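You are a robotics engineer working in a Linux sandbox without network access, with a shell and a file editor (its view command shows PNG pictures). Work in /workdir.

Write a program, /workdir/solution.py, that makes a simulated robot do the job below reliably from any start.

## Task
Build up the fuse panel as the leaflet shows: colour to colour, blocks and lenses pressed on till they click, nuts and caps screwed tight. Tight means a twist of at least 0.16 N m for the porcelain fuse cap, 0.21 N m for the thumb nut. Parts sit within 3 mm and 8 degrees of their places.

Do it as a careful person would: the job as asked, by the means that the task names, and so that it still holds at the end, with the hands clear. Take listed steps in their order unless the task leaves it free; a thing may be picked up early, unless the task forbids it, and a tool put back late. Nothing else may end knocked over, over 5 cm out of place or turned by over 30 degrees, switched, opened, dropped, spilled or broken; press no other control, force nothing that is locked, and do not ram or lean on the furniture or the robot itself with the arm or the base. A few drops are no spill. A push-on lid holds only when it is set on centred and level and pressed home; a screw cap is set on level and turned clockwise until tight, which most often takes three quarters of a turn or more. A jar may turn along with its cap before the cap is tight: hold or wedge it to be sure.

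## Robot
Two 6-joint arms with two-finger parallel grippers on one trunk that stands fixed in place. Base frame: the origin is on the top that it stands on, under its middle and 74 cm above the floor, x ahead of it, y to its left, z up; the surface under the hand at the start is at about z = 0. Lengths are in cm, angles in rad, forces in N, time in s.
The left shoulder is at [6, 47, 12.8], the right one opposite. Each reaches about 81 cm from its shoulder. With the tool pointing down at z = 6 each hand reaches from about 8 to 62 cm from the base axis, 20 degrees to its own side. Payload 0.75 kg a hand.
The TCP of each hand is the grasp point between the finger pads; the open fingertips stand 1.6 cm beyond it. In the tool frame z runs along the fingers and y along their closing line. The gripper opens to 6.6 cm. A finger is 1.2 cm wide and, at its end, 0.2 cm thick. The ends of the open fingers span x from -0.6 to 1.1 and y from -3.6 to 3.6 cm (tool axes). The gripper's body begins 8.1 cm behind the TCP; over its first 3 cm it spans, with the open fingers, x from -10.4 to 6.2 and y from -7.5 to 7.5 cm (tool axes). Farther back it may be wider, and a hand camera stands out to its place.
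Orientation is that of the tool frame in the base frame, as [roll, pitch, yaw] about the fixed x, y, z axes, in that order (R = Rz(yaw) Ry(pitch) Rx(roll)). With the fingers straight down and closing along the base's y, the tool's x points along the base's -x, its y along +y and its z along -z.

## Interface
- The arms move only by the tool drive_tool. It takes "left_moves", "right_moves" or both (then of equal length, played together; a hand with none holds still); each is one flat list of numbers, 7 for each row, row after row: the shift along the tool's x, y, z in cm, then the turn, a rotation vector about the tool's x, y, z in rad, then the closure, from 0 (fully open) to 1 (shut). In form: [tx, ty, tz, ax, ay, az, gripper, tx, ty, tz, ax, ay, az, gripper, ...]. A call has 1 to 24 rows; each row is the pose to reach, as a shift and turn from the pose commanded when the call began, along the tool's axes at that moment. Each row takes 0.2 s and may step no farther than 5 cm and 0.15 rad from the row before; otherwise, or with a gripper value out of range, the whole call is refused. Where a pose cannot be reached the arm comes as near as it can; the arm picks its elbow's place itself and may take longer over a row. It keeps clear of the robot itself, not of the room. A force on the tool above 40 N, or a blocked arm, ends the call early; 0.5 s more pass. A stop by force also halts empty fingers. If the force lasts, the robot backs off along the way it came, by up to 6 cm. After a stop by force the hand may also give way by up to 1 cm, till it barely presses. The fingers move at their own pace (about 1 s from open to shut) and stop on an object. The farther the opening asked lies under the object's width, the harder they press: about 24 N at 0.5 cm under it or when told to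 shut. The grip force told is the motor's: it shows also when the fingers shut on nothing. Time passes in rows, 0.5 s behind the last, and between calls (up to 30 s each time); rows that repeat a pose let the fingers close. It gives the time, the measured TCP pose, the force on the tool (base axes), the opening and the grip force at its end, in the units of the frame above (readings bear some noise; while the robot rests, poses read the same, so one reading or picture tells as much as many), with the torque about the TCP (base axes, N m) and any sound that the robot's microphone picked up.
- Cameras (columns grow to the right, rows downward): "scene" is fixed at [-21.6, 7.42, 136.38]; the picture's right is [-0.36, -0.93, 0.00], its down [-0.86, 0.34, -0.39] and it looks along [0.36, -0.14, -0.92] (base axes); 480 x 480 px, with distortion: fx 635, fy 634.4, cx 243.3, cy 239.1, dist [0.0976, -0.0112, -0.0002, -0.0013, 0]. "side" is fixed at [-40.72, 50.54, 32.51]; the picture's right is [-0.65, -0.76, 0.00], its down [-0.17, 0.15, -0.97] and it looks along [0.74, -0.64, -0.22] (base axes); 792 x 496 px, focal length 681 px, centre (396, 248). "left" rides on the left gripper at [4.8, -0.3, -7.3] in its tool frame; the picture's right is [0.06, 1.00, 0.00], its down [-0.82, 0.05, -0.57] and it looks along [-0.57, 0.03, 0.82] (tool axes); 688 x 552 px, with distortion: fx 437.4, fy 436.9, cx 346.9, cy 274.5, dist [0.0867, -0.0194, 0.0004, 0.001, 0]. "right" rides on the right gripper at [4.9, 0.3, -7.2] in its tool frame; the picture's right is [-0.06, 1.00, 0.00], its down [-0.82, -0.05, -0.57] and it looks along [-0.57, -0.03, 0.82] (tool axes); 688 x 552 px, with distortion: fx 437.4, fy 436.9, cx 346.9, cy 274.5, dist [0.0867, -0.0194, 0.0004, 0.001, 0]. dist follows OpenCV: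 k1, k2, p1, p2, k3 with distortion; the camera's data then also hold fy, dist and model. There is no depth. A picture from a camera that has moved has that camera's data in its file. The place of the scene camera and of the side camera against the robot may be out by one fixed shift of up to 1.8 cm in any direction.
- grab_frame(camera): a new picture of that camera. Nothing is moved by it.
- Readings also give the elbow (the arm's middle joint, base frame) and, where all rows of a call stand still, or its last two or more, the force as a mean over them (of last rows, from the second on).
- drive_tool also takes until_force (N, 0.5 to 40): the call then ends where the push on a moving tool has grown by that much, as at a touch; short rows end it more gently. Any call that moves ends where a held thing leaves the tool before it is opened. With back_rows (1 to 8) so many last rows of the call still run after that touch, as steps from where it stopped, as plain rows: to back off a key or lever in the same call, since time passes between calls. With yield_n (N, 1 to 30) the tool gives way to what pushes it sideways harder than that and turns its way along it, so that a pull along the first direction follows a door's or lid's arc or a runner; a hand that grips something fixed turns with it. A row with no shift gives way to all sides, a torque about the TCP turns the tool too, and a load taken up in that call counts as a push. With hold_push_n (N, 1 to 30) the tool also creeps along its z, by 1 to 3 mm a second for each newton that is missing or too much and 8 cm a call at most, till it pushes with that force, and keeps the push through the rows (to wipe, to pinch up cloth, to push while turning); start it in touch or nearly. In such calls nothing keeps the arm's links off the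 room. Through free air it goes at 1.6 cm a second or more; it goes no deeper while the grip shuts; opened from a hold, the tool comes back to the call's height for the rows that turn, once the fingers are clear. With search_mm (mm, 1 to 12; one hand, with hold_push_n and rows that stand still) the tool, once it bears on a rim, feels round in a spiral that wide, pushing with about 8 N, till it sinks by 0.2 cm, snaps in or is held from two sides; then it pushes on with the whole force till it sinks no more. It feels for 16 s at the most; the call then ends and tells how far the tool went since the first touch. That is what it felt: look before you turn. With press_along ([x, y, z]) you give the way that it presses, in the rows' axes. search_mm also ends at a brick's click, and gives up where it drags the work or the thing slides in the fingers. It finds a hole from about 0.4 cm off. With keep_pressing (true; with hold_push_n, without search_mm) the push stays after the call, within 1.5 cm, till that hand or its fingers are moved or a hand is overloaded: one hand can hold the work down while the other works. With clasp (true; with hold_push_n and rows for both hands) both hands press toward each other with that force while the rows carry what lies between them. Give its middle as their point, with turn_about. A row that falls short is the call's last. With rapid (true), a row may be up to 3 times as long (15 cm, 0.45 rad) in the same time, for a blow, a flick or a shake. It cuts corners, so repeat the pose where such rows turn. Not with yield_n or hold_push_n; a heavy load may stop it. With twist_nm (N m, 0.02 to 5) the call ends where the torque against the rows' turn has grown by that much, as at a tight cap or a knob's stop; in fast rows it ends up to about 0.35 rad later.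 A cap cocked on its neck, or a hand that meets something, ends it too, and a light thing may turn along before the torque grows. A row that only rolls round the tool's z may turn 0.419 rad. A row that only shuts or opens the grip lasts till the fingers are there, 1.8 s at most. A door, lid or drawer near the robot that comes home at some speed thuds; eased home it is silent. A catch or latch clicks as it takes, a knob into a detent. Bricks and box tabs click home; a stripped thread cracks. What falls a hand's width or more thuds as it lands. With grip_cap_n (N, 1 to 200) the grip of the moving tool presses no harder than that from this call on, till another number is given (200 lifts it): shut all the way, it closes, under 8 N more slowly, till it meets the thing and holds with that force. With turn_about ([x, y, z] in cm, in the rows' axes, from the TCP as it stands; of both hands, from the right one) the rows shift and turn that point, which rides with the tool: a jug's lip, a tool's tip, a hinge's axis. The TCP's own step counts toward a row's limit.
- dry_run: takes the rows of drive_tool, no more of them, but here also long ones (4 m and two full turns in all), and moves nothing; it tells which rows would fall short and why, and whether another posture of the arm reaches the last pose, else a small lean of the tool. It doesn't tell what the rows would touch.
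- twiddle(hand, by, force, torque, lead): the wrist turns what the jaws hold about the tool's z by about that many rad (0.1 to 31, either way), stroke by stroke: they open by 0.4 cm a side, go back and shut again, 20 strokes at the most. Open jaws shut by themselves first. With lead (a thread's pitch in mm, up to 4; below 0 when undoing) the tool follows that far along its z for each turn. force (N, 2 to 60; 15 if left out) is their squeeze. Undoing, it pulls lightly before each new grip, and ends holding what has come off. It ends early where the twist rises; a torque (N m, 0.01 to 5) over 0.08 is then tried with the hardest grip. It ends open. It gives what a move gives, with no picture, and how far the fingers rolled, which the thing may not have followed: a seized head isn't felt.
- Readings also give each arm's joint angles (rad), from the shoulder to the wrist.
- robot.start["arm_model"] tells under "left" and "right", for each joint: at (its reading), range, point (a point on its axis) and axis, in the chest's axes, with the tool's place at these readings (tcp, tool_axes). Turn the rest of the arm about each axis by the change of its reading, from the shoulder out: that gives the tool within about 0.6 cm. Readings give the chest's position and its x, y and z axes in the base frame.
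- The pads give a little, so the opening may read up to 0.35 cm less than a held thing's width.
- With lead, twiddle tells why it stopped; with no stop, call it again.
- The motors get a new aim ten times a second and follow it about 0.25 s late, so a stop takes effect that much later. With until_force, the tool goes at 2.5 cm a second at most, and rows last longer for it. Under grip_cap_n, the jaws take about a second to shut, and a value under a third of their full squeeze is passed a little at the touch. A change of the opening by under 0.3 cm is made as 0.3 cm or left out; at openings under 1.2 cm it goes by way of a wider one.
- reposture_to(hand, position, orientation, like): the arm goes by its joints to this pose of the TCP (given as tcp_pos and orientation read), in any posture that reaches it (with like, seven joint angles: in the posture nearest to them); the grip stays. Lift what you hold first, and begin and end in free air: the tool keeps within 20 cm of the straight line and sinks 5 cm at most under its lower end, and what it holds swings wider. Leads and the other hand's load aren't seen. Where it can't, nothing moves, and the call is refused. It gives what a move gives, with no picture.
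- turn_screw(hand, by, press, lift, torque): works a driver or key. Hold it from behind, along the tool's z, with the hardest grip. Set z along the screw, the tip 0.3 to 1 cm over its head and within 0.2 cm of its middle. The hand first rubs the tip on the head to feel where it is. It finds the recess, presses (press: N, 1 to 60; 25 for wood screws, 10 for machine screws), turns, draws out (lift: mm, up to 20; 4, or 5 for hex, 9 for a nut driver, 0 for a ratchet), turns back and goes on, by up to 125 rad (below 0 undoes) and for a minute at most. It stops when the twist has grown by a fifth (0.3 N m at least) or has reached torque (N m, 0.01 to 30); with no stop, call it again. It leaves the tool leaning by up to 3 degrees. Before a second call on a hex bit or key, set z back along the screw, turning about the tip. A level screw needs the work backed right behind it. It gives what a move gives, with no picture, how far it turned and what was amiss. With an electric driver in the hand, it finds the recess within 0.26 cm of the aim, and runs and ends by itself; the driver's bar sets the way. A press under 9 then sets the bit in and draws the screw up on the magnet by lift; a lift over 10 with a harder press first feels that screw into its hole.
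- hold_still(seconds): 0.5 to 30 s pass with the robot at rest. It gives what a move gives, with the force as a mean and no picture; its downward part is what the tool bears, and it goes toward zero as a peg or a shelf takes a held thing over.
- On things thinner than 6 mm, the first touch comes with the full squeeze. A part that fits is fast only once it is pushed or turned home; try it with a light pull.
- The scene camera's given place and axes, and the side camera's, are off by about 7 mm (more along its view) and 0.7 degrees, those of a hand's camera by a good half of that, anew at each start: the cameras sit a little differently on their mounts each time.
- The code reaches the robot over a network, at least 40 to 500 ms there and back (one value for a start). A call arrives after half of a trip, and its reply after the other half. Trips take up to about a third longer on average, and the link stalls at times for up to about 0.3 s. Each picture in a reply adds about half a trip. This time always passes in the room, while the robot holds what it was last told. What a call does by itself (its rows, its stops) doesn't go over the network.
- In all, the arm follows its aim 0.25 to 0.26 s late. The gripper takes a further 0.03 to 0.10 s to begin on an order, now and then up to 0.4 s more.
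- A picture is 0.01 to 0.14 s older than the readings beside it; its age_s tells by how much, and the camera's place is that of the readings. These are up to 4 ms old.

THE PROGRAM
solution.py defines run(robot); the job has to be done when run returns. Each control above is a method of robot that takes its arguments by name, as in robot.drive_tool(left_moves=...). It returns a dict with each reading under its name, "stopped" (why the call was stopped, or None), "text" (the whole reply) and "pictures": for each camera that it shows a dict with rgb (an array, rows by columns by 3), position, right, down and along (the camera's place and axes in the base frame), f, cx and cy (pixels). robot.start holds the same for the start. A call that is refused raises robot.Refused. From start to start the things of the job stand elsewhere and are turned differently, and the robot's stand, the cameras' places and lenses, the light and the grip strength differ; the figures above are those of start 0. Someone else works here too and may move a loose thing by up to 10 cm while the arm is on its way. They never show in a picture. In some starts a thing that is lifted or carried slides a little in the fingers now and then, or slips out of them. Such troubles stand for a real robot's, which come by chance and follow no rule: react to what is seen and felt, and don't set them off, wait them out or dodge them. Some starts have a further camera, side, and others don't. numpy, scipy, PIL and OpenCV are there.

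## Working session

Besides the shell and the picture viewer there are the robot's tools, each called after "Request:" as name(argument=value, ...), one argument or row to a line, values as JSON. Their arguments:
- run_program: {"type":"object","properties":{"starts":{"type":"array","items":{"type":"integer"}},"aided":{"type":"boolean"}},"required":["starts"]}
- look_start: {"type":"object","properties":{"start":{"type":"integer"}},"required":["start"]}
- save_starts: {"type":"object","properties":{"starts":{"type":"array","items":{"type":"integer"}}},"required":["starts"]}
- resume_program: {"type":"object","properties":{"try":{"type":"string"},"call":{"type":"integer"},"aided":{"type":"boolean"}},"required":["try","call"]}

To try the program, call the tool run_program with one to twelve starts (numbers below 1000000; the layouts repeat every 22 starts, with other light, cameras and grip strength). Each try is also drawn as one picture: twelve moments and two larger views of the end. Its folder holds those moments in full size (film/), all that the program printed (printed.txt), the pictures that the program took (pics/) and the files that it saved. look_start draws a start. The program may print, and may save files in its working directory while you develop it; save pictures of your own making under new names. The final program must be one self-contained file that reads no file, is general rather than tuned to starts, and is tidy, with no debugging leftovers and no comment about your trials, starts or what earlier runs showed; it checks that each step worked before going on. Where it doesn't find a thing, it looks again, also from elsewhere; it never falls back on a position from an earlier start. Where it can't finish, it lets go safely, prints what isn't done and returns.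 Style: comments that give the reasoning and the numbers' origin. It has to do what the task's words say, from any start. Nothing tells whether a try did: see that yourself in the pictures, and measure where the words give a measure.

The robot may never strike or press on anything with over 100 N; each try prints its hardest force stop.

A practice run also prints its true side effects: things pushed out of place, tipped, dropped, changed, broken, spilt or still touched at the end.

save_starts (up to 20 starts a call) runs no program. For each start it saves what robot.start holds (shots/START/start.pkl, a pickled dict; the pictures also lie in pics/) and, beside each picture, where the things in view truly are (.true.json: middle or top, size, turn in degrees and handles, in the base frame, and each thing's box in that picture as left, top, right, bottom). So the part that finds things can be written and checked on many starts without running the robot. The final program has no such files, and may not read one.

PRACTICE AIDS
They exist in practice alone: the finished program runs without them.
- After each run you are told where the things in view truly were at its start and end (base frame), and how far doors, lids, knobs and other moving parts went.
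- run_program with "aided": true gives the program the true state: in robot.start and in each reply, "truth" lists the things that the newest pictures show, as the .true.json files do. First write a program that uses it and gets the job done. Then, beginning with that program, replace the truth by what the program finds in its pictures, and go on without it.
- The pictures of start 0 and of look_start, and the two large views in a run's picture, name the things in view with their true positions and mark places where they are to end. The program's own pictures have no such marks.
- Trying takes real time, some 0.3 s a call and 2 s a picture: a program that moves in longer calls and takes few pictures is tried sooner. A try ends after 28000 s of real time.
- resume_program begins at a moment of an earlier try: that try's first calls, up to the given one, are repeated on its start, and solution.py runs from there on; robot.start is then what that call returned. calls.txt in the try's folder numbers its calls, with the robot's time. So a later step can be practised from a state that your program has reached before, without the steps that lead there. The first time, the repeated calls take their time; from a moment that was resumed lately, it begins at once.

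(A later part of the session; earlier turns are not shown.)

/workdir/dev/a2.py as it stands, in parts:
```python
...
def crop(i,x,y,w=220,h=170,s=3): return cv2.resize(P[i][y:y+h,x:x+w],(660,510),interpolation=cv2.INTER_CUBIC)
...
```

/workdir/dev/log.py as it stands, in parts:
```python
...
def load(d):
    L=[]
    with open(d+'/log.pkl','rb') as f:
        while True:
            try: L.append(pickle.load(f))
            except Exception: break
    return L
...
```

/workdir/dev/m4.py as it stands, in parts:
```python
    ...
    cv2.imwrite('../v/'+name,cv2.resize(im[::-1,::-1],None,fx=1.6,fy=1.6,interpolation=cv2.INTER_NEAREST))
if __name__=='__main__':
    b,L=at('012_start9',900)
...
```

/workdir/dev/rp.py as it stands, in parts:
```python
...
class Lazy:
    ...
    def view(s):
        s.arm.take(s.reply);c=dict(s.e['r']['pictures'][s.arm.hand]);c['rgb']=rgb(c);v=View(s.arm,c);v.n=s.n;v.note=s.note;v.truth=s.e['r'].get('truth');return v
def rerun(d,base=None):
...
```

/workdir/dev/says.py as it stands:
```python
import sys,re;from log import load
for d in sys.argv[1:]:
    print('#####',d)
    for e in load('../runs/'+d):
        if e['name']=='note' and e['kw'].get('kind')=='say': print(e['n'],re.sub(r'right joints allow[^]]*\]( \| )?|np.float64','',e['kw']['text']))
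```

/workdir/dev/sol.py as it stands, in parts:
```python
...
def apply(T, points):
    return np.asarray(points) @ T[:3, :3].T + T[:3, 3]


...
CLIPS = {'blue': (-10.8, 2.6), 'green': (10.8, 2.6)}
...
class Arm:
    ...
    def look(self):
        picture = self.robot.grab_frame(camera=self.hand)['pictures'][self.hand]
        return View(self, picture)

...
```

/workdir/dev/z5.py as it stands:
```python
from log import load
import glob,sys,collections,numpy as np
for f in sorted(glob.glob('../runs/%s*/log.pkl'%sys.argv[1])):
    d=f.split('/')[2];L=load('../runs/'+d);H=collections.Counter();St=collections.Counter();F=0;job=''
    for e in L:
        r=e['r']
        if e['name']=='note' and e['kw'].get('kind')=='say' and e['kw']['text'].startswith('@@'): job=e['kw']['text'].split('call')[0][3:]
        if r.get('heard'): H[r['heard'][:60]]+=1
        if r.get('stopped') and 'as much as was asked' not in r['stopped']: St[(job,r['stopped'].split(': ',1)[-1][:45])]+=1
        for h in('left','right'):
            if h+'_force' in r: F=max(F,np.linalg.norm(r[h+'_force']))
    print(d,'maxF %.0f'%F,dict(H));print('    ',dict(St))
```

Request:
run_program(
  starts=[70,75,78,79,80,81,82,83,84,85,86,87],
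)

```text
start 70: the program ran to its end; ended at 2005 s after 956 calls; force stops 0; side effects: none; picture: runs/018_start70/film.png
truly, at the start (base frame, cm): fuse panel middle [15.3, -22.6, 3.0], turned 177.0 degrees; cover plate middle [44.5, -20.0, 0.9], turned -90.0 degrees; green gauge ring middle [29.4, 0.6, 0.9], turned -25.0 degrees; green fuse cartridge middle [26.0, -5.8, 2.4], turned -162.0 degrees; red gauge ring middle [52.0, 13.2, 0.9], turned -108.0 degrees; red fuse cartridge middle [48.2, 6.9, 2.4], turned -91.0 degrees; blue gauge ring middle [31.0, -11.3, 0.9], turned 172.0 degrees; blue fuse cartridge middle [20.2, -0.9, 2.4], turned 19.0 degrees; blue terminal block middle [39.7, -44.1, 0.8], turned -102.0 degrees; green terminal block middle [33.3, -31.8, 0.8], turned -117.0 degrees; thumb nut middle [41.7, -49.0, 0.8], turned 93.0 degrees; thumb nut middle [22.8, -36.5, 0.8], turned -57.0 degrees; lamp lens middle [50.7, -38.1, 1.1], turned 178.0 degrees; lamp lens middle [10.2, -35.3, 1.1], turned -57.0 degrees; lamp lens middle [30.0, -50.8, 1.1], turned -41.0 degrees; porcelain fuse cap middle [36.0, 15.2, 2.1], turned 61.0 degrees
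truly, at the end (base frame, cm): fuse panel middle [15.3, -22.6, 3.0], turned 177.0 degrees; cover plate middle [15.3, -22.6, 4.9], turned 176.0 degrees; green gauge ring middle [21.6, -26.0, 4.0], turned 12.0 degrees; green fuse cartridge middle [21.7, -26.0, 5.9], turned -117.0 degrees; red gauge ring middle [15.1, -25.7, 4.0], turned -84.0 degrees; red fuse cartridge middle [15.2, -25.7, 5.9], turned -89.0 degrees; blue fuse cartridge middle [8.7, -25.3, 5.9], turned 21.0 degrees; blue terminal block middle [25.9, -25.8, 2.6], turned -3.0 degrees; green terminal block middle [4.4, -24.6, 2.6], turned 177.0 degrees; thumb nut middle [4.8, -17.8, 5.2], turned -43.0 degrees; thumb nut middle [26.3, -19.0, 5.2], turned 43.0 degrees; lamp lens middle [9.1, -18.0, 5.5], turned 23.0 degrees; lamp lens middle [22.0, -18.8, 5.5], turned 78.0 degrees; lamp lens middle [15.5, -18.4, 5.5], turned 44.0 degrees; porcelain fuse cap middle [15.1, -25.6, 6.0], turned 167.0 degrees; porcelain fuse cap middle [21.6, -26.0, 6.0], turned 124.0 degrees
clock 2004.6 calls 956

start 75: the program ran to its end; ended at 2014 s after 970 calls; force stops 0; side effects: none; picture: runs/018_start75/film.png
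truly, at the start (base frame, cm): fuse panel middle [19.7, -24.3, 3.0], turned 171.0 degrees; cover plate middle [44.5, -25.2, 0.9], turned -90.0 degrees; green gauge ring middle [54.8, 2.3, 0.9], turned 172.0 degrees; green fuse cartridge middle [9.4, -11.5, 2.4], turned -176.0 degrees; red gauge ring middle [36.8, -0.3, 0.9], turned -44.0 degrees; red fuse cartridge middle [19.7, 6.9, 2.4], turned 85.0 degrees; blue gauge ring middle [36.2, -6.5, 0.9], turned 116.0 degrees; blue fuse cartridge middle [25.5, 2.2, 2.4], turned 38.0 degrees; blue terminal block middle [45.4, -54.8, 0.8], turned -88.0 degrees; green terminal block middle [20.7, -38.8, 0.8], turned 164.0 degrees; thumb nut middle [40.0, -44.1, 0.8], turned 125.0 degrees; thumb nut middle [31.6, -49.3, 0.8], turned 101.0 degrees; lamp lens middle [47.0, -44.1, 1.1], turned 12.0 degrees; lamp lens middle [18.1, -53.7, 1.1], turned 10.0 degrees; lamp lens middle [23.7, -48.3, 1.1], turned 71.0 degrees; porcelain fuse cap middle [12.6, -1.6, 2.1], turned 128.0 degrees
truly, at the end (base frame, cm): fuse panel middle [19.7, -24.5, 3.0], turned 172.0 degrees; cover plate middle [19.8, -24.5, 4.9], turned 172.0 degrees; green gauge ring middle [25.7, -28.5, 4.0], turned -105.0 degrees; green fuse cartridge middle [25.7, -28.4, 5.9], turned -169.0 degrees; red gauge ring middle [19.2, -27.5, 4.0], turned -159.0 degrees; red fuse cartridge middle [19.2, -27.5, 5.9], turned 72.0 degrees; blue gauge ring middle [12.7, -26.6, 4.0], turned 171.0 degrees; blue fuse cartridge middle [12.8, -26.5, 5.9], turned 29.0 degrees; blue terminal block middle [30.0, -28.6, 2.6], turned 173.0 degrees; green terminal block middle [8.6, -25.6, 2.6], turned 172.0 degrees; thumb nut middle [9.6, -18.8, 5.2], turned -17.0 degrees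; thumb nut middle [31.0, -21.8, 5.2], turned -106.0 degrees; lamp lens middle [20.3, -20.3, 5.5], turned 108.0 degrees; lamp lens middle [13.8, -19.4, 5.5], turned 56.0 degrees; lamp lens middle [26.7, -21.2, 5.5], turned -143.0 degrees; porcelain fuse cap middle [19.3, -27.5, 6.0], turned 82.0 degrees
clock 2014.3 calls 970

start 78: the program ran to its end; ended at 2432 s after 1070 calls; force stops 0; side effects: none; picture: runs/018_start78/film.png
truly, at the start (base frame, cm): fuse panel middle [22.2, -27.2, 3.0], turned 6.0 degrees; cover plate middle [44.5, -15.0, 0.9], turned -90.0 degrees; green gauge ring middle [23.8, 12.0, 0.9], turned -111.0 degrees; green fuse cartridge middle [49.8, 15.9, 2.4], turned 137.0 degrees; red gauge ring middle [32.5, 6.6, 0.9], turned 143.0 degrees; red fuse cartridge middle [27.1, 27.0, 2.4], turned 4.0 degrees; blue gauge ring middle [35.6, 23.7, 0.9], turned -128.0 degrees; blue fuse cartridge middle [27.4, -2.7, 2.4], turned -175.0 degrees; blue terminal block middle [46.7, -41.9, 0.8], turned 148.0 degrees; green terminal block middle [35.1, -52.3, 0.8], turned -133.0 degrees; thumb nut middle [18.0, -39.2, 0.8], turned -19.0 degrees; thumb nut middle [26.8, -42.9, 0.8], turned -146.0 degrees; lamp lens middle [25.6, -14.6, 1.1], turned -88.0 degrees; lamp lens middle [49.6, -35.3, 1.1], turned -169.0 degrees; lamp lens middle [21.7, -44.6, 1.1], turned -38.0 degrees; porcelain fuse cap middle [49.8, 2.4, 2.1], turned -176.0 degrees
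truly, at the end (base frame, cm): fuse panel middle [22.1, -27.6, 3.0], turned 7.0 degrees; cover plate middle [22.1, -27.4, 4.9], turned 7.0 degrees; green gauge ring middle [15.2, -25.5, 4.0], turned -140.0 degrees; green fuse cartridge middle [15.3, -25.5, 5.9], turned 94.0 degrees; red gauge ring middle [21.6, -24.6, 4.0], turned 132.0 degrees; red fuse cartridge middle [21.7, -24.5, 5.9], turned 131.0 degrees; blue gauge ring middle [28.1, -23.7, 4.0], turned 29.0 degrees; blue fuse cartridge middle [28.2, -23.7, 5.9], turned -73.0 degrees; blue terminal block middle [11.0, -26.4, 2.6], turned -172.0 degrees; green terminal block middle [32.4, -23.6, 2.6], turned -172.0 degrees; thumb nut middle [11.9, -33.1, 5.2], turned 20.0 degrees; thumb nut middle [33.3, -30.3, 5.2], turned -26.0 degrees; lamp lens middle [16.2, -32.6, 5.5], turned -102.0 degrees; lamp lens middle [22.6, -31.7, 5.5], turned 74.0 degrees; lamp lens middle [29.1, -30.9, 5.5], turned 69.0 degrees; porcelain fuse cap middle [28.1, -23.7, 6.0], turned 138.0 degrees
clock 2431.5 calls 1070

start 79: the program ran to its end; ended at 2288 s after 1028 calls; force stops 0; side effects: none; picture: runs/018_start79/film.png
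truly, at the start (base frame, cm): fuse panel middle [28.0, -14.9, 3.0], turned -86.0 degrees; cover plate middle [44.5, -15.0, 0.9], turned -90.0 degrees; green gauge ring middle [44.6, 23.4, 0.9], turned -84.0 degrees; green fuse cartridge middle [57.2, 11.7, 2.4], turned -81.0 degrees; red gauge ring middle [25.9, 10.6, 0.9], turned 153.0 degrees; red fuse cartridge middle [53.1, 12.7, 2.4], turned -2.0 degrees; blue gauge ring middle [33.8, 2.3, 0.9], turned -154.0 degrees; blue fuse cartridge middle [50.0, 1.3, 2.4], turned -92.0 degrees; blue terminal block middle [42.4, -34.5, 0.8], turned -107.0 degrees; green terminal block middle [25.8, -48.7, 0.8], turned 108.0 degrees; thumb nut middle [15.1, -10.4, 0.8], turned -172.0 degrees; thumb nut middle [29.2, -37.9, 0.8], turned -166.0 degrees; lamp lens middle [47.3, -40.0, 1.1], turned -34.0 degrees; lamp lens middle [35.4, -41.6, 1.1], turned 140.0 degrees; lamp lens middle [15.4, -31.3, 1.1], turned 19.0 degrees; porcelain fuse cap middle [26.5, 23.0, 2.1], turned -165.0 degrees
truly, at the end (base frame, cm): fuse panel middle [28.0, -14.9, 3.0], turned -86.0 degrees; cover plate middle [28.0, -15.0, 4.9], turned -86.0 degrees; green gauge ring middle [30.5, -8.3, 4.0], turned 170.0 degrees; green fuse cartridge middle [30.6, -8.2, 5.9], turned 83.0 degrees; red gauge ring middle [30.9, -14.7, 4.0], turned 169.0 degrees; red fuse cartridge middle [30.9, -14.7, 5.9], turned -144.0 degrees; blue gauge ring middle [31.4, -21.2, 4.0], turned 72.0 degrees; blue fuse cartridge middle [31.4, -21.1, 5.9], turned 82.0 degrees; blue terminal block middle [29.9, -4.0, 2.6], turned 94.0 degrees; green terminal block middle [31.3, -25.5, 2.6], turned 94.0 degrees; thumb nut middle [24.5, -26.0, 5.2], turned -143.0 degrees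; thumb nut middle [23.1, -4.4, 5.2], turned 15.0 degrees; lamp lens middle [23.8, -15.2, 5.5], turned 21.0 degrees; lamp lens middle [23.4, -8.7, 5.5], turned 114.0 degrees; lamp lens middle [24.2, -21.7, 5.5], turned 8.0 degrees; porcelain fuse cap middle [31.0, -14.7, 6.0], turned 137.0 degrees
clock 2287.7 calls 1028

start 80: the program ran to its end; ended at 2450 s after 1143 calls; force stops 0; side effects: none; picture: runs/018_start80/film.png
truly, at the start (base frame, cm): fuse panel middle [27.5, -15.0, 3.0], turned -90.0 degrees; cover plate middle [44.0, -18.2, 0.9], turned -91.0 degrees; green gauge ring middle [49.1, 19.3, 0.9], turned -103.0 degrees; green fuse cartridge middle [48.7, 2.3, 2.4], turned -165.0 degrees; red gauge ring middle [36.9, 19.1, 0.9], turned -8.0 degrees; red fuse cartridge middle [28.1, 24.2, 2.4], turned -62.0 degrees; blue gauge ring middle [15.7, 13.7, 0.9], turned 19.0 degrees; blue fuse cartridge middle [13.5, -15.7, 2.4], turned 51.0 degrees; blue terminal block middle [33.2, -40.1, 0.8], turned -92.0 degrees; green terminal block middle [27.1, -33.1, 0.8], turned -22.0 degrees; thumb nut middle [43.1, -38.4, 0.8], turned -176.0 degrees; thumb nut middle [16.3, -32.8, 0.8], turned 66.0 degrees; lamp lens middle [41.4, -45.7, 1.1], turned -33.0 degrees; lamp lens middle [16.6, -26.0, 1.1], turned -61.0 degrees; lamp lens middle [26.1, -54.4, 1.1], turned 65.0 degrees; porcelain fuse cap middle [7.5, 6.8, 2.1], turned 99.0 degrees
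truly, at the end (base frame, cm): fuse panel middle [27.5, -14.9, 3.0], turned -90.0 degrees; cover plate middle [27.5, -14.8, 4.9], turned -89.0 degrees; green gauge ring middle [30.5, -8.5, 4.0], turned -119.0 degrees; green fuse cartridge middle [30.6, -8.4, 5.9], turned -126.0 degrees; red gauge ring middle [30.4, -14.9, 4.0], turned -148.0 degrees; red fuse cartridge middle [30.5, -14.9, 5.9], turned -77.0 degrees; blue gauge ring middle [30.5, -21.4, 4.0], turned 0.0 degrees; blue fuse cartridge middle [30.5, -21.4, 5.9], turned 40.0 degrees; blue terminal block middle [30.1, -4.3, 2.7], turned -90.0 degrees; green terminal block middle [30.1, -25.7, 2.6], turned 90.0 degrees; thumb nut middle [23.3, -4.1, 5.2], turned 9.0 degrees; thumb nut middle [23.3, -25.7, 5.2], turned 145.0 degrees; lamp lens middle [23.3, -8.4, 5.5], turned -39.0 degrees; lamp lens middle [23.3, -14.9, 5.5], turned -3.0 degrees; lamp lens middle [23.3, -21.4, 5.5], turned 38.0 degrees; porcelain fuse cap middle [30.5, -21.4, 6.0], turned 129.0 degrees
trouble: the blue block is not home in its place
trouble: the blue block is not home in its place
trouble: the blue block is not home in its place
trouble: the blue block is not home in its place
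clock 2450.0 calls 1143

start 81: the program ran to its end; ended at 2633 s after 1181 calls; force stops 0; side effects: none; picture: runs/018_start81/film.png
truly, at the start (base frame, cm): fuse panel middle [27.7, -18.6, 3.0], turned -90.0 degrees; cover plate middle [44.5, -15.0, 0.9], turned -90.0 degrees; green gauge ring middle [34.6, 24.2, 0.9], turned 131.0 degrees; green fuse cartridge middle [48.6, 3.8, 2.4], turned 49.0 degrees; red gauge ring middle [28.0, 24.4, 0.9], turned -47.0 degrees; red fuse cartridge middle [36.9, 19.5, 2.4], turned 57.0 degrees; blue gauge ring middle [9.0, 16.6, 0.9], turned -63.0 degrees; blue fuse cartridge middle [50.5, 24.8, 2.4], turned 27.0 degrees; blue terminal block middle [13.6, -17.9, 0.8], turned 132.0 degrees; green terminal block middle [48.2, -34.3, 0.8], turned 174.0 degrees; thumb nut middle [22.9, -36.8, 0.8], turned 168.0 degrees; thumb nut middle [28.3, -41.7, 0.8], turned 95.0 degrees; lamp lens middle [6.8, -32.2, 1.1], turned 58.0 degrees; lamp lens middle [49.1, -41.1, 1.1], turned -12.0 degrees; lamp lens middle [31.6, -51.4, 1.1], turned 54.0 degrees; porcelain fuse cap middle [12.8, -4.1, 2.1], turned 156.0 degrees
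truly, at the end (base frame, cm): fuse panel middle [27.7, -18.5, 3.0], turned -90.0 degrees; cover plate middle [27.7, -18.5, 4.9], turned -89.0 degrees; green gauge ring middle [30.6, -12.0, 4.0], turned -137.0 degrees; green fuse cartridge middle [30.6, -11.9, 5.9], turned 27.0 degrees; red gauge ring middle [30.6, -18.5, 4.0], turned -73.0 degrees; red fuse cartridge middle [30.6, -18.4, 5.9], turned 33.0 degrees; blue gauge ring middle [30.7, -25.0, 4.0], turned -51.0 degrees; blue fuse cartridge middle [30.7, -24.9, 5.9], turned 21.0 degrees; blue terminal block middle [30.2, -7.6, 2.6], turned 90.0 degrees; green terminal block middle [30.4, -29.2, 2.6], turned 91.0 degrees; thumb nut middle [23.6, -29.3, 5.2], turned -144.0 degrees; thumb nut middle [23.4, -7.7, 5.2], turned -81.0 degrees; lamp lens middle [23.5, -25.0, 5.5], turned 16.0 degrees; lamp lens middle [23.4, -12.0, 5.5], turned -36.0 degrees; lamp lens middle [23.5, -18.5, 5.5], turned -155.0 degrees; porcelain fuse cap middle [30.7, -24.9, 6.1], turned 21.0 degrees
trouble: a part slipped out of the right hand
trouble: a part slipped out of the left hand
clock 2632.8 calls 1181

start 82: the program ran to its end; ended at 2406 s after 1037 calls; force stops 0; side effects: none; picture: runs/018_start82/film.png
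truly, at the start (base frame, cm): fuse panel middle [15.5, -19.0, 3.0], turned -1.0 degrees; cover plate middle [39.5, -10.0, 0.9], turned -90.0 degrees; green gauge ring middle [16.7, 16.4, 0.9], turned -59.0 degrees; green fuse cartridge middle [3.1, 19.8, 2.4], turned -70.0 degrees; red gauge ring middle [28.9, 24.4, 0.9], turned 80.0 degrees; red fuse cartridge middle [10.0, 16.7, 2.4], turned 72.0 degrees; blue gauge ring middle [19.1, 5.6, 0.9], turned -62.0 degrees; blue fuse cartridge middle [23.8, 15.9, 2.4], turned 169.0 degrees; blue terminal block middle [2.2, -33.0, 0.8], turned 59.0 degrees; green terminal block middle [25.1, -43.0, 0.8], turned -140.0 degrees; thumb nut middle [36.4, -29.7, 0.8], turned -77.0 degrees; thumb nut middle [36.9, -35.3, 0.8], turned 84.0 degrees; lamp lens middle [44.4, -33.5, 1.1], turned 147.0 degrees; lamp lens middle [26.7, -37.0, 1.1], turned -47.0 degrees; lamp lens middle [13.6, -32.6, 1.1], turned -50.0 degrees; porcelain fuse cap middle [16.7, -2.5, 2.1], turned 178.0 degrees
truly, at the end (base frame, cm): fuse panel middle [15.5, -19.0, 3.0], turned -1.0 degrees; cover plate middle [15.5, -18.8, 4.9], turned -1.0 degrees; green gauge ring middle [9.0, -15.9, 4.0], turned -52.0 degrees; red gauge ring middle [15.5, -16.0, 4.0], turned 129.0 degrees; red fuse cartridge middle [15.5, -15.9, 5.9], turned 66.0 degrees; blue gauge ring middle [22.0, -16.1, 4.0], turned 18.0 degrees; blue fuse cartridge middle [22.0, -16.0, 5.9], turned -128.0 degrees; blue terminal block middle [4.7, -16.2, 2.6], turned 179.0 degrees; green terminal block middle [26.3, -16.5, 2.6], turned 179.0 degrees; thumb nut middle [4.6, -23.0, 5.2], turned -67.0 degrees; thumb nut middle [26.2, -23.3, 5.2], turned -143.0 degrees; lamp lens middle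 [15.4, -23.2, 5.5], turned -19.0 degrees; lamp lens middle [8.9, -23.1, 5.5], turned 0.0 degrees; lamp lens middle [21.9, -23.3, 5.5], turned 16.0 degrees; porcelain fuse cap middle [22.0, -16.1, 6.0], turned 143.0 degrees; porcelain fuse cap middle [15.5, -16.0, 6.0], turned 140.0 degrees
clock 2406.0 calls 1037

start 83: the program ran to its end; ended at 2735 s after 1121 calls; force stops 0; side effects: none; picture: runs/018_start83/film.png
truly, at the start (base frame, cm): fuse panel middle [28.5, -13.7, 3.0], turned -91.0 degrees; cover plate middle [45.0, -15.0, 0.9], turned -91.0 degrees; green gauge ring middle [45.8, 23.6, 0.9], turned 176.0 degrees; green fuse cartridge middle [25.2, 7.9, 2.4], turned -94.0 degrees; red gauge ring middle [26.3, 25.3, 0.9], turned -75.0 degrees; red fuse cartridge middle [37.3, 6.6, 2.4], turned -28.0 degrees; blue gauge ring middle [30.4, 11.3, 0.9], turned 39.0 degrees; blue fuse cartridge middle [7.9, 14.8, 2.4], turned 110.0 degrees; blue terminal block middle [34.0, -37.7, 0.8], turned 57.0 degrees; green terminal block middle [35.5, -43.9, 0.8], turned -27.0 degrees; thumb nut middle [24.9, -34.1, 0.8], turned -118.0 degrees; thumb nut middle [4.0, -30.5, 0.8], turned 8.0 degrees; lamp lens middle [13.1, -27.6, 1.1], turned -15.0 degrees; lamp lens middle [48.4, -40.6, 1.1], turned -180.0 degrees; lamp lens middle [45.2, -44.7, 1.1], turned -36.0 degrees; porcelain fuse cap middle [15.6, -1.8, 2.1], turned 116.0 degrees
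truly, at the end (base frame, cm): fuse panel middle [28.5, -13.5, 3.0], turned -91.0 degrees; cover plate middle [28.6, -13.4, 4.9], turned -91.0 degrees; green gauge ring middle [31.5, -7.1, 4.0], turned 147.0 degrees; green fuse cartridge middle [31.6, -7.1, 5.9], turned -112.0 degrees; red gauge ring middle [31.4, -13.6, 4.0], turned -48.0 degrees; red fuse cartridge middle [31.5, -13.5, 5.9], turned 132.0 degrees; blue gauge ring middle [31.4, -20.0, 4.0], turned 48.0 degrees; blue fuse cartridge middle [31.4, -20.0, 5.9], turned 93.0 degrees; blue terminal block middle [31.3, -2.8, 2.6], turned 89.0 degrees; green terminal block middle [30.9, -24.4, 2.6], turned 89.0 degrees; thumb nut middle [24.5, -2.7, 5.2], turned 37.0 degrees; thumb nut middle [24.1, -24.3, 5.2], turned -31.0 degrees; lamp lens middle [24.3, -13.5, 5.5], turned -29.0 degrees; lamp lens middle [24.2, -20.0, 5.5], turned -126.0 degrees; lamp lens middle [24.4, -7.0, 5.5], turned -38.0 degrees; porcelain fuse cap middle [31.4, -20.1, 6.0], turned -100.0 degrees
trouble: the orange lens is not home in its place
clock 2734.9 calls 1121

start 84: the program ran to its end; ended at 2183 s after 1021 calls; force stops 0; side effects: none; picture: runs/018_start84/film.png
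truly, at the start (base frame, cm): fuse panel middle [19.6, -28.1, 3.0], turned 175.0 degrees; cover plate middle [44.8, -15.8, 0.9], turned -91.0 degrees; green gauge ring middle [23.8, -8.4, 0.9], turned -123.0 degrees; green fuse cartridge middle [19.2, -17.1, 2.4], turned -34.0 degrees; red gauge ring middle [36.2, 17.7, 0.9], turned 96.0 degrees; red fuse cartridge middle [30.3, 0.2, 2.4], turned -28.0 degrees; blue gauge ring middle [49.3, 4.0, 0.9], turned -55.0 degrees; blue fuse cartridge middle [22.3, 28.6, 2.4], turned 13.0 degrees; blue terminal block middle [43.6, -52.6, 0.8], turned -135.0 degrees; green terminal block middle [44.2, -34.9, 0.8], turned -173.0 degrees; thumb nut middle [38.3, -40.0, 0.8], turned -138.0 degrees; thumb nut middle [36.9, -49.0, 0.8], turned -89.0 degrees; lamp lens middle [49.8, -33.6, 1.1], turned -26.0 degrees; lamp lens middle [21.1, -52.8, 1.1], turned -171.0 degrees; lamp lens middle [22.6, -42.2, 1.1], turned 20.0 degrees; porcelain fuse cap middle [22.5, 14.6, 2.1], turned 11.0 degrees
truly, at the end (base frame, cm): fuse panel middle [19.7, -28.2, 3.0], turned 175.0 degrees; cover plate middle [19.6, -28.1, 4.9], turned 175.0 degrees; green gauge ring middle [25.8, -31.8, 4.0], turned -81.0 degrees; green fuse cartridge middle [25.8, -31.7, 5.9], turned 2.0 degrees; red gauge ring middle [19.3, -31.2, 4.0], turned 60.0 degrees; red fuse cartridge middle [19.4, -31.1, 6.0], turned -31.0 degrees; blue gauge ring middle [12.9, -30.6, 4.0], turned 164.0 degrees; blue fuse cartridge middle [12.9, -30.5, 5.9], turned 12.0 degrees; blue terminal block middle [30.2, -31.7, 2.6], turned 176.0 degrees; green terminal block middle [8.7, -29.8, 2.6], turned 175.0 degrees; thumb nut middle [30.8, -25.0, 5.2], turned -8.0 degrees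; thumb nut middle [9.3, -23.0, 5.2], turned 130.0 degrees; lamp lens middle [20.0, -24.0, 5.5], turned -133.0 degrees; lamp lens middle [13.6, -23.4, 5.5], turned 173.0 degrees; lamp lens middle [26.5, -24.6, 5.5], turned 170.0 degrees; porcelain fuse cap middle [19.4, -31.1, 6.1], turned 128.0 degrees
clock 2183.1 calls 1021

start 85: the program ran to its end; ended at 2513 s after 1089 calls; force stops 0; side effects: none; picture: runs/018_start85/film.png
truly, at the start (base frame, cm): fuse panel middle [28.7, -14.4, 3.0], turned -90.0 degrees; cover plate middle [44.5, -15.0, 0.9], turned -90.0 degrees; green gauge ring middle [49.7, 2.8, 0.9], turned -93.0 degrees; green fuse cartridge middle [22.6, 1.8, 2.4], turned 86.0 degrees; red gauge ring middle [18.1, 14.1, 0.9], turned -48.0 degrees; red fuse cartridge middle [22.5, 6.3, 2.4], turned -69.0 degrees; blue gauge ring middle [55.4, 21.2, 0.9], turned -86.0 degrees; blue fuse cartridge middle [32.6, 22.2, 2.4], turned -171.0 degrees; blue terminal block middle [34.1, -33.6, 0.8], turned -122.0 degrees; green terminal block middle [38.2, -45.5, 0.8], turned 11.0 degrees; thumb nut middle [16.0, -34.7, 0.8], turned -64.0 degrees; thumb nut middle [19.9, -49.2, 0.8], turned 97.0 degrees; lamp lens middle [45.5, -33.8, 1.1], turned 12.0 degrees; lamp lens middle [15.9, -16.0, 1.1], turned 28.0 degrees; lamp lens middle [43.0, -38.5, 1.1], turned -5.0 degrees; porcelain fuse cap middle [10.3, -6.9, 2.1], turned 73.0 degrees
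truly, at the end (base frame, cm): fuse panel middle [28.7, -14.3, 3.0], turned -90.0 degrees; cover plate middle [28.7, -14.2, 4.9], turned -90.0 degrees; green gauge ring middle [31.6, -7.8, 4.0], turned 58.0 degrees; green fuse cartridge middle [31.7, -7.8, 5.9], turned 72.0 degrees; red gauge ring middle [31.6, -14.3, 4.0], turned -87.0 degrees; red fuse cartridge middle [31.7, -14.3, 5.9], turned -83.0 degrees; blue gauge ring middle [31.6, -20.8, 4.0], turned 4.0 degrees; blue fuse cartridge middle [31.7, -20.8, 5.9], turned 172.0 degrees; blue terminal block middle [31.3, -3.5, 2.6], turned -90.0 degrees; green terminal block middle [31.3, -25.1, 2.6], turned 90.0 degrees; thumb nut middle [24.5, -3.5, 5.2], turned 153.0 degrees; thumb nut middle [24.5, -25.1, 5.2], turned -165.0 degrees; lamp lens middle [24.5, -14.3, 5.5], turned 38.0 degrees; lamp lens middle [24.5, -20.8, 5.5], turned 38.0 degrees; lamp lens middle [24.5, -7.8, 5.5], turned -31.0 degrees; porcelain fuse cap middle [31.7, -20.8, 6.0], turned 14.0 degrees
trouble: the right hand does not get to its part
trouble: a part slipped out of the right hand
clock 2513.2 calls 1089

start 86: the program ran to its end; ended at 2208 s after 1070 calls; force stops 0; side effects: none; picture: runs/018_start86/film.png
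truly, at the start (base frame, cm): fuse panel middle [27.5, -10.0, 3.0], turned -90.0 degrees; cover plate middle [44.2, -9.8, 0.9], turned -89.0 degrees; green gauge ring middle [34.0, 7.2, 0.9], turned -120.0 degrees; green fuse cartridge middle [12.3, 22.5, 2.4], turned 136.0 degrees; red gauge ring middle [16.8, 0.0, 0.9], turned 77.0 degrees; red fuse cartridge middle [49.2, 9.9, 2.4], turned 78.0 degrees; blue gauge ring middle [34.2, 24.7, 0.9], turned 129.0 degrees; blue fuse cartridge middle [58.0, 14.7, 2.4], turned 144.0 degrees; blue terminal block middle [37.7, -43.6, 0.8], turned 140.0 degrees; green terminal block middle [34.3, -29.5, 0.8], turned -167.0 degrees; thumb nut middle [56.1, -35.3, 0.8], turned 121.0 degrees; thumb nut middle [40.1, -30.7, 0.8], turned -76.0 degrees; lamp lens middle [47.0, -31.3, 1.1], turned -41.0 degrees; lamp lens middle [14.6, -34.7, 1.1], turned -42.0 degrees; lamp lens middle [24.1, -35.1, 1.1], turned 160.0 degrees; porcelain fuse cap middle [24.6, 23.8, 2.1], turned -8.0 degrees
truly, at the end (base frame, cm): fuse panel middle [27.6, -9.9, 3.0], turned -90.0 degrees; cover plate middle [27.6, -9.8, 4.9], turned -89.0 degrees; green gauge ring middle [30.5, -3.4, 4.0], turned -173.0 degrees; green fuse cartridge middle [30.5, -3.4, 5.9], turned 119.0 degrees; red gauge ring middle [30.5, -9.9, 4.0], turned 105.0 degrees; red fuse cartridge middle [30.6, -9.8, 6.0], turned 66.0 degrees; blue gauge ring middle [30.5, -16.4, 4.0], turned 118.0 degrees; blue fuse cartridge middle [30.6, -16.3, 6.0], turned 7.0 degrees; blue terminal block middle [30.1, 0.9, 2.6], turned 90.0 degrees; green terminal block middle [30.2, -20.7, 2.6], turned 90.0 degrees; thumb nut middle [23.4, -20.7, 5.2], turned -68.0 degrees; thumb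 nut middle [23.3, 0.9, 5.2], turned 91.0 degrees; lamp lens middle [23.4, -9.9, 5.5], turned 40.0 degrees; lamp lens middle [23.4, -16.4, 5.5], turned -11.0 degrees; lamp lens middle [23.3, -3.4, 5.5], turned 128.0 degrees; porcelain fuse cap middle [30.5, -3.4, 6.0], turned -122.0 degrees
clock 2208.4 calls 1070

start 87: the program ran to its end; ended at 2278 s after 1076 calls; force stops 0; side effects: none; picture: runs/018_start87/film.png
truly, at the start (base frame, cm): fuse panel middle [28.2, -13.2, 3.0], turned -89.0 degrees; cover plate middle [44.8, -22.9, 0.9], turned 86.0 degrees; green gauge ring middle [41.7, -4.7, 0.9], turned -143.0 degrees; green fuse cartridge middle [50.2, 8.9, 2.4], turned 14.0 degrees; red gauge ring middle [30.5, 24.4, 0.9], turned -20.0 degrees; red fuse cartridge middle [50.2, 17.1, 2.4], turned -63.0 degrees; blue gauge ring middle [14.2, -5.3, 0.9], turned 39.0 degrees; blue fuse cartridge middle [16.1, 3.8, 2.4], turned -64.0 degrees; blue terminal block middle [20.4, -45.3, 0.8], turned 155.0 degrees; green terminal block middle [33.5, -34.0, 0.8], turned 170.0 degrees; thumb nut middle [47.3, -43.5, 0.8], turned 66.0 degrees; thumb nut middle [15.4, -36.0, 0.8], turned -166.0 degrees; lamp lens middle [42.4, -42.0, 1.1], turned -64.0 degrees; lamp lens middle [27.0, -32.8, 1.1], turned -140.0 degrees; lamp lens middle [37.8, -53.1, 1.1], turned -9.0 degrees; porcelain fuse cap middle [15.1, -16.1, 2.1], turned -115.0 degrees
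truly, at the end (base frame, cm): fuse panel middle [28.1, -13.1, 3.0], turned -89.0 degrees; cover plate middle [28.1, -13.1, 4.9], turned -88.0 degrees; green gauge ring middle [31.0, -6.6, 4.0], turned -137.0 degrees; green fuse cartridge middle [31.0, -6.5, 6.0], turned -4.0 degrees; red gauge ring middle [31.1, -13.1, 4.0], turned -76.0 degrees; red fuse cartridge middle [31.1, -13.1, 5.9], turned -77.0 degrees; blue gauge ring middle [31.3, -19.7, 4.0], turned 27.0 degrees; blue fuse cartridge middle [31.3, -19.6, 5.9], turned -79.0 degrees; blue terminal block middle [30.5, -2.3, 2.6], turned 91.0 degrees; green terminal block middle [30.9, -23.9, 2.6], turned -89.0 degrees; thumb nut middle [23.7, -2.4, 5.2], turned -82.0 degrees; thumb nut middle [24.1, -24.0, 5.2], turned -90.0 degrees; lamp lens middle [23.8, -6.7, 5.5], turned -78.0 degrees; lamp lens middle [23.9, -13.2, 5.5], turned -138.0 degrees; lamp lens middle [24.0, -19.7, 5.5], turned 138.0 degrees; porcelain fuse cap middle [31.1, -13.1, 6.0], turned -82.0 degrees
clock 2278.0 calls 1076
```

```bash
cd /workdir/dev; python3 says.py 018_start{70,75,78,79,80,81,82,83,84,85,86,87} > /tmp/s018.txt; python3 z5.py 018 | grep -v "^    "; python3 says.py 018_start80 | awk '$1<=260' | cut -c1-200
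```

```text
018_start70 maxF 27 {'snap': 5}
018_start75 maxF 30 {'snap': 5}
018_start78 maxF 28 {'snap': 5}
018_start79 maxF 24 {'snap': 5}
018_start80 maxF 36 {'snap': 4}
018_start81 maxF 29 {'snap': 5}
018_start82 maxF 28 {'snap': 5}
018_start83 maxF 34 {'snap': 5}
018_start84 maxF 28 {'snap': 5}
018_start85 maxF 27 {'snap': 5}
018_start86 maxF 26 {'snap': 5}
018_start87 maxF 25 {'snap': 5}
##### 018_start80
93 survey [(12, (0.88)), (12, (0.87))] [ 27.14 -15.55   0.  ] grey cover 0.89, orange lens 0.82, brass nut 0.93, orange lens 0.86, blue cartridge 0.86, orange lens 0.85, brass nut 0.97, green cartridg
93 @@ job ('block', 'blue') call 93 t 163.0
93  choose blue block cost 4.6 right tilt 45 [ 32.5  -40.     1.03]
96  choose blue block cost 4.6 right tilt 45 [ 32.5  -40.     1.03]
98  choose blue block cost 4.6 right tilt 45 [ 32.5  -40.     1.03]
100  inspect right blue block [ 32.33 -40.84   0.74] 0.97 -> (array([ 0.06,  0.12, -0.16]), '0.96 up -0.0 top 4.9')
106  refit [-0.47  0.01  2.04] [-0.01  0.06 -0.36] 0.66 w 4.48
106  picked blue block True
109  refit [-0.47  0.01  2.04] [ 0.04 -0.01  0.03] 0.55 w 4.48
114  inspect right blue block [ 32.59 -40.01   1.03] 0.97 -> (array([ 0.05, -0.04, -0.1 ]), '0.93 up 1.0 top 4.9')
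114  choose blue block cost 0.1 right tilt 0 None
116  inspect right blue block [ 32.64 -40.05   0.93] 0.93 -> (array([-0.04, -0.02,  0.08]), '0.89 up 1.0 top 6.9')
122  refit [0.41 0.02 2.84] [-0.35  1.37  0.94] 0.56 w 1.38
122  picked blue block True
122 @@ install ('block', 'blue') call 122 t 237.3
124  refit [0.42 0.02 2.82] [ 0.11 -0.27 -0.15] 0.56 w 1.38
124  aim [-0.26 -0.16 -0.89  0.15  0.2   0.17] 0.85 388
125    slide 0.30 {'until_force': 12} part [-10.73   2.79   2.41] tilt 0.4 q6 1.054 F [-0.5, -1.3, -0.5] tw -0.035 w 1.38/32 
129    settle 0.05  part [-10.77   2.58   2.37] tilt 0.8 q6 1.047 F [0.9, 4.3, -0.1] tw -0.053 w 1.38/32 
130    slide 0.20 {'until_force': 8} part [-10.43   2.58   2.22] tilt 0.5 q6 1.051 F [-4.6, -6.4, -0.2] tw 0.029 w 1.38/32 STOP 3 force
131    press 9.00 {'search_mm': 4} part [-10.79   2.7    1.71] tilt 2.8 q6 1.047 F [-1.6, -0.4, 11.1] tw 0.105 w 1.38/32 the right tool went since the first touch: [-0.08, -0.23, -0.35]
133    press 10.00 1.20  part [-10.94   2.83   1.7 ] tilt 3.2 q6 1.049 F [0.4, -0.3, 11.9] tw 0.042 w 1.38/32 
134    press 13.00 1.20  part [-10.95   2.83   1.69] tilt 3.4 q6 1.049 F [-0.8, -1.7, 15.2] tw -0.004 w 1.38/32 
135    press 16.00 1.20  part [-10.95   2.83   1.69] tilt 3.9 q6 1.049 F [0.1, -2.0, 16.6] tw 0.071 w 1.38/32 
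136    press 19.00 1.20  part [-10.97   2.84   1.68] tilt 4.5 q6 1.049 F [-1.5, -3.3, 19.6] tw 0.039 w 1.40/32 
137    press 22.00 1.20  part [-10.98   2.85   1.67] tilt 4.8 q6 1.049 F [-1.4, -5.2, 23.7] tw 0.087 w 1.40/32 
138    press 25.00 1.20  part [-11.03   2.86   1.65] tilt 5.4 q6 1.049 F [-0.6, -4.6, 27.0] tw 0.083 w 1.40/32 
139    press 28.00 1.20  part [-11.03   2.86   1.65] tilt 5.8 q6 1.049 F [-1.3, -5.5, 29.6] tw 0.079 w 1.40/32 
140    press 30.00 1.20  part [-11.05   2.86   1.64] tilt 6.3 q6 1.047 F [-1.2, -4.4, 33.4] tw 0.124 w 1.40/32 
141    press 1.50 1.00  part [-10.9    2.79   1.64] tilt 3.0 q6 1.047 F [-3.3, -4.8, 0.9] tw 0.034 w 1.40/32 
142    set_opening 2.29  tips [-10.8    3.16   2.79] tilt 2.8 q6 1.047 F [-2.3, -3.3, 0.6] tw 0.056 w 2.30/0 
143    slide 0.30  tips [-10.71   3.08   6.39] tilt 1.9 q6 1.051 F [-0.5, -0.8, -2.5] tw -0.010 w 2.30/0 
143  fasten block False -> False
145  seated block [0.   0.12 0.57] tilt 3.9 q 0.70 False truth ('',)
148  seated block [-0.    0.25  0.37] tilt 2.1 q 0.62 True truth ('',)
148 TROUBLE the blue block is not home in its place ['_run_module_as_main', '_run_code', '<module>', 'run', 'build']
148  empty_hands
153  seated block [0.02 0.26 0.39] tilt 2.0 q 0.63 True truth ('',)
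153  take_again block
155    slide 0.50 {'until_force': 14} tips [-10.85   2.27   4.09] tilt 0.2 q6 -2.068 F [-0.8, -1.5, 0.6] tw 0.107 w 2.60/0 
156    slide 0.25 {'until_force': 14} tips [-10.69   2.25   2.9 ] tilt 0.5 q6 -2.063 F [-0.9, -0.9, 0.4] tw 0.045 w 2.60/0 
156    settle 0.12 3.00  tips [-10.69   2.25   2.9 ] tilt 0.5 q6 -2.063 F [-0.9, -0.9, 0.4] tw 0.045 w 2.60/0 
157    set_opening 0.00  tips [-10.73   2.2    2.91] tilt 0.4 q6 -2.065 F [-0.9, -2.2, 1.0] tw -0.020 w 1.40/32 
158    press 10.00 1.20  part [-10.9    2.64   1.82] tilt 0.4 q6 -2.066 F [-2.7, -4.6, 14.5] tw -0.029 w 1.38/32 
159    press 13.00 1.20  part [-10.91   2.65   1.82] tilt 0.6 q6 -2.068 F [-2.0, -1.4, 14.5] tw -0.012 w 1.38/32 
160    press 16.00 1.20  part [-10.93   2.65   1.8 ] tilt 1.3 q6 -2.068 F [-2.8, -1.5, 17.9] tw -0.041 w 1.38/32 
161    press 19.00 1.20  part [-10.95   2.65   1.8 ] tilt 1.7 q6 -2.068 F [-2.7, -2.9, 20.1] tw -0.138 w 1.38/32 
162    press 22.00 1.20  part [-10.97   2.66   1.78] tilt 2.3 q6 -2.068 F [-1.0, -2.4, 23.6] tw -0.139 w 1.40/32 
163    press 25.00 1.20  part [-10.98   2.66   1.77] tilt 2.7 q6 -2.068 F [-2.9, -3.3, 26.9] tw -0.125 w 1.40/32 
164    press 28.00 1.20  part [-11.     2.67   1.76] tilt 3.3 q6 -2.068 F [-2.6, -2.9, 30.9] tw -0.089 w 1.40/33 
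165    press 30.00 1.20  part [-11.     2.68   1.75] tilt 3.8 q6 -2.068 F [-2.1, -1.5, 33.8] tw -0.093 w 1.40/32 
166    press 1.50 1.00  part [-10.91   2.68   1.77] tilt 0.5 q6 -2.066 F [-3.9, -5.2, 1.2] tw 0.041 w 1.38/32 
167    set_opening 2.29  tips [-10.88   2.26   2.64] tilt 0.1 q6 -2.066 F [-2.8, -3.8, 0.7] tw -0.054 w 2.28/0 
168    slide 0.30  tips [-10.66   2.25   6.38] tilt 1.3 q6 -2.066 F [-0.8, -1.0, -2.3] tw -0.029 w 2.28/0 
168  fasten block True -> True
170  seated block [-0.04  0.3   0.42] tilt 2.4 q 0.63 False truth ('',)
173  seated block [-0.03  0.15  0.56] tilt 3.9 q 0.69 False truth ('',)
173 TROUBLE the blue block is not home in its place ['_run_module_as_main', '_run_code', '<module>', 'run', 'build']
173  empty_hands
178  seated block [-0.04  0.29  0.42] tilt 1.9 q 0.60 False truth ('',)
181  seated block [-0.05  0.04  0.4 ] tilt 0.2 q 0.62 True truth ('',)
181  take_again block
182    settle 0.10 3.00  tips [-10.89   2.87   6.37] tilt 0.7 q6 1.072 F [3.1, 3.8, -0.7] tw 0.036 w 2.56/0 
183    slide 0.50 {'until_force': 14} tips [-10.82   2.8    4.42] tilt 0.1 q6 1.066 F [-1.2, -3.5, -0.5] tw 0.072 w 2.56/0 
184    slide 0.25 {'until_force': 14} tips [-10.93   2.97   3.16] tilt 0.4 q6 1.063 F [0.2, 0.4, 0.7] tw -0.019 w 2.56/0 
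185    slide  tips [-10.8    2.95   3.07] tilt 0.3 q6 1.066 F [-0.7, -0.5, 0.2] tw 0.041 w 2.56/0 
185    settle 0.12 3.00  tips [-10.8    2.95   3.07] tilt 0.3 q6 1.066 F [-0.7, -0.5, 0.2] tw 0.041 w 2.56/0 
186    set_opening 0.00  tips [-10.83   2.87   3.08] tilt 0.1 q6 1.065 F [-1.9, -2.7, 0.3] tw -0.065 w 1.38/32 
187    press 10.00 1.20  part [-10.86   2.6    1.9 ] tilt 0.3 q6 1.065 F [-1.9, -4.7, 12.8] tw 0.055 w 1.38/32 
188    press 13.00 1.20  part [-10.86   2.61   1.89] tilt 0.4 q6 1.063 F [-1.8, -4.7, 15.5] tw 0.026 w 1.38/32 
189    press 16.00 1.20  part [-10.87   2.61   1.88] tilt 0.4 q6 1.063 F [-3.7, -6.2, 17.8] tw 0.043 w 1.38/32 
190    press 19.00 1.20  part [-10.87   2.61   1.88] tilt 0.5 q6 1.061 F [-4.2, -7.8, 20.6] tw 0.039 w 1.40/33 
191    press 22.00 1.20  part [-10.89   2.61   1.86] tilt 1.0 q6 1.061 F [-4.4, -8.9, 24.2] tw 0.058 w 1.40/32 
192    press 25.00 1.20  part [-10.89   2.62   1.86] tilt 1.0 q6 1.061 F [-5.0, -10.0, 26.2] tw 0.083 w 1.40/32 
193    press 28.00 1.20  part [-10.9    2.62   1.77] tilt 1.2 q6 1.059 F [-6.8, -12.0, 28.6] tw 0.078 w 1.40/32 
194    press 30.00 1.20  part [-10.9    2.67   1.68] tilt 1.4 q6 1.059 F [-5.5, -12.7, 30.8] tw 0.044 w 1.40/32 
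195    press 1.50 1.00  part [-10.84   2.66   1.71] tilt 0.4 q6 1.059 F [-3.8, -6.6, 0.2] tw 0.027 w 1.40/32 
196    set_opening 2.29  tips [-10.82   2.94   2.84] tilt 0.2 q6 1.065 F [-2.8, -5.3, -0.1] tw 0.045 w 2.28/0 
197    slide 0.30  tips [-10.64   2.93   6.48] tilt 0.8 q6 1.072 F [-0.5, 0.4, -2.0] tw -0.027 w 2.28/0 
197  fasten block True -> True
199  seated block [-0.04  0.18  0.52] tilt 4.3 q 0.68 False truth ('',)
202  seated block [-0.04  0.28  0.41] tilt 2.0 q 0.63 False truth ('',)
202 TROUBLE the blue block is not home in its place ['_run_module_as_main', '_run_code', '<module>', 'run', 'build']
202  empty_hands
207  seated block [-0.03  0.29  0.42] tilt 2.4 q 0.61 False truth ('',)
210  seated block [-0.05  0.16  0.52] tilt 4.1 q 0.69 False truth ('',)
210  take_again block
212    slide 0.50 {'until_force': 14} tips [-11.01   3.08   4.59] tilt 0.5 q6 1.066 F [-0.6, -0.4, 0.8] tw 0.006 w 2.78/0 
213    slide 0.25 {'until_force': 14} tips [-10.58   2.86   3.04] tilt 0.3 q6 1.066 F [-2.0, -1.9, 1.8] tw -0.004 w 2.78/0 
214    settle 0.12 3.00  tips [-10.77   2.95   3.04] tilt 0.5 q6 1.066 F [0.1, 0.7, 1.2] tw 0.015 w 2.78/0 
215    set_opening 0.00  tips [-10.89   2.98   3.07] tilt 0.7 q6 1.066 F [0.8, 1.2, 0.6] tw -0.028 w 1.40/32 
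216    press 10.00 1.20  part [-10.9    2.61   1.98] tilt 0.8 q6 1.065 F [-0.8, -3.2, 12.7] tw 0.027 w 1.40/33 
217    press 13.00 1.20  part [-10.9    2.62   1.97] tilt 0.9 q6 1.065 F [-2.1, -4.1, 15.7] tw 0.052 w 1.40/32 
218    press 16.00 1.20  part [-10.9    2.62   1.97] tilt 1.0 q6 1.065 F [-3.0, -5.5, 17.2] tw 0.061 w 1.40/32 
219    press 19.00 1.20  part [-10.89   2.62   1.94] tilt 1.0 q6 1.065 F [-3.3, -7.6, 21.5] tw 0.062 w 1.40/32 
220    press 22.00 1.20  part [-10.89   2.63   1.93] tilt 1.1 q6 1.065 F [-4.1, -9.1, 23.0] tw 0.056 w 1.40/32 
221    press 25.00 1.20  part [-10.89   2.63   1.93] tilt 1.1 q6 1.065 F [-4.4, -11.8, 25.4] tw 0.073 w 1.40/32 
222    press 28.00 1.20  part [-10.9    2.64   1.9 ] tilt 1.2 q6 1.065 F [-5.6, -12.7, 29.3] tw 0.092 w 1.40/32 
223    press 30.00 1.20  part [-10.9    2.66   1.84] tilt 1.2 q6 1.065 F [-7.2, -15.7, 31.1] tw 0.106 w 1.40/32 
224    press 1.50 1.00  part [-10.74   2.57   1.89] tilt 0.7 q6 1.065 F [-2.7, -5.5, 0.2] tw 0.006 w 1.40/32 
225    set_opening 2.29  tips [-10.69   2.92   2.89] tilt 0.6 q6 1.065 F [-3.2, -4.8, 0.6] tw -0.007 w 2.28/0 
226    slide 0.30  tips [-10.56   2.78   6.62] tilt 0.5 q6 1.065 F [-0.9, -1.9, -2.5] tw 0.004 w 2.28/0 
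226  fasten block True -> True
228  seated block [0.04 0.09 0.51] tilt 4.1 q 0.68 False truth ('',)
231  seated block [0.05 0.21 0.4 ] tilt 2.2 q 0.65 True truth ('',)
231 TROUBLE the blue block is not home in its place ['_run_module_as_main', '_run_code', '<module>', 'run', 'build']
231  empty_hands
236  seated block [0.04 0.2  0.38] tilt 2.2 q 0.67 True truth ('',)
236 @@ job ('block', 'green') call 236 t 469.3
236  choose green block cost 8.7 right tilt 0 [ 30.   -37.5    0.74]
240  choose green block cost 8.7 right tilt 0 [ 30.   -37.5    0.74]
242  inspect right green block [ 26.44 -33.66   0.74] 0.95 -> (array([-0.  , -0.04, -0.04]), '0.99 up -0.0 top 2.7')
247  refit [0.24 1.04 1.24] [-0.14  0.35  1.39] 0.83 w 1.98
247  picked green block True
250  refit [0.24 1.04 1.25] [-0.01  0.04 -0.18] 0.81 w 1.98
255  inspect right green block [ 29.95 -37.49   0.74] 0.95 -> (array([-0.11,  0.11, -0.01]), '0.94 up -0.0 top 2.7')
255  choose green block cost 4.7 right tilt 35 [ 30.   -37.5    1.03]
258  choose green block cost 4.7 right tilt 35 [ 30.   -37.5    1.03]
260  inspect right green block [ 29.84 -37.38   0.74] 0.94 -> (array([ 0.01, -0.11, -0.06]), '0.98 up -0.0 top 2.7')
```

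```bash
cd /workdir/dev; cat > z7.py <<'EOF'
from m4 import *
import sys
def crops(d,ns,place,half=3.6,out=400,z=2.3):
    L,b,V,S=rerun(d);ims=[];P=b.scene.panel
    for lz in V:
        if lz.n in ns:
            v=lz.view();im,M=crop(v,apply(P,[*place,z]),half,out);im=np.clip(im*1.25,0,255).astype(np.uint8);cv2.putText(im,d[4:]+' '+str(lz.n),(5,20),0,.6,(0,255,255),2);ims.append(im)
    return ims
def sheet(ims,n=4,name='z7.png'):
    while len(ims)%n: ims.append(0*ims[0])
    cv2.imwrite('../v/'+name,np.vstack([np.hstack(ims[i:i+n]) for i in range(0,len(ims),n)]))
if __name__=='__main__':
    L=load('../runs/018_start80');print([e['n'] for e in L if e['name']=='grab_frame' and 120<e['n']<330])
    sheet(crops('018_start80',[124,145,148,150,153,170,173,175,199,202,228,236],CLIPS['blue']))
EOF
python3 z7.py
```

```text
[122, 124, 145, 148, 151, 153, 170, 173, 176, 178, 181, 199, 202, 205, 207, 210, 228, 231, 234, 236, 240, 242, 247, 250, 255, 258, 260, 265, 269, 274, 277, 280, 286, 289, 303, 306, 308, 314, 316, 321, 324]
```

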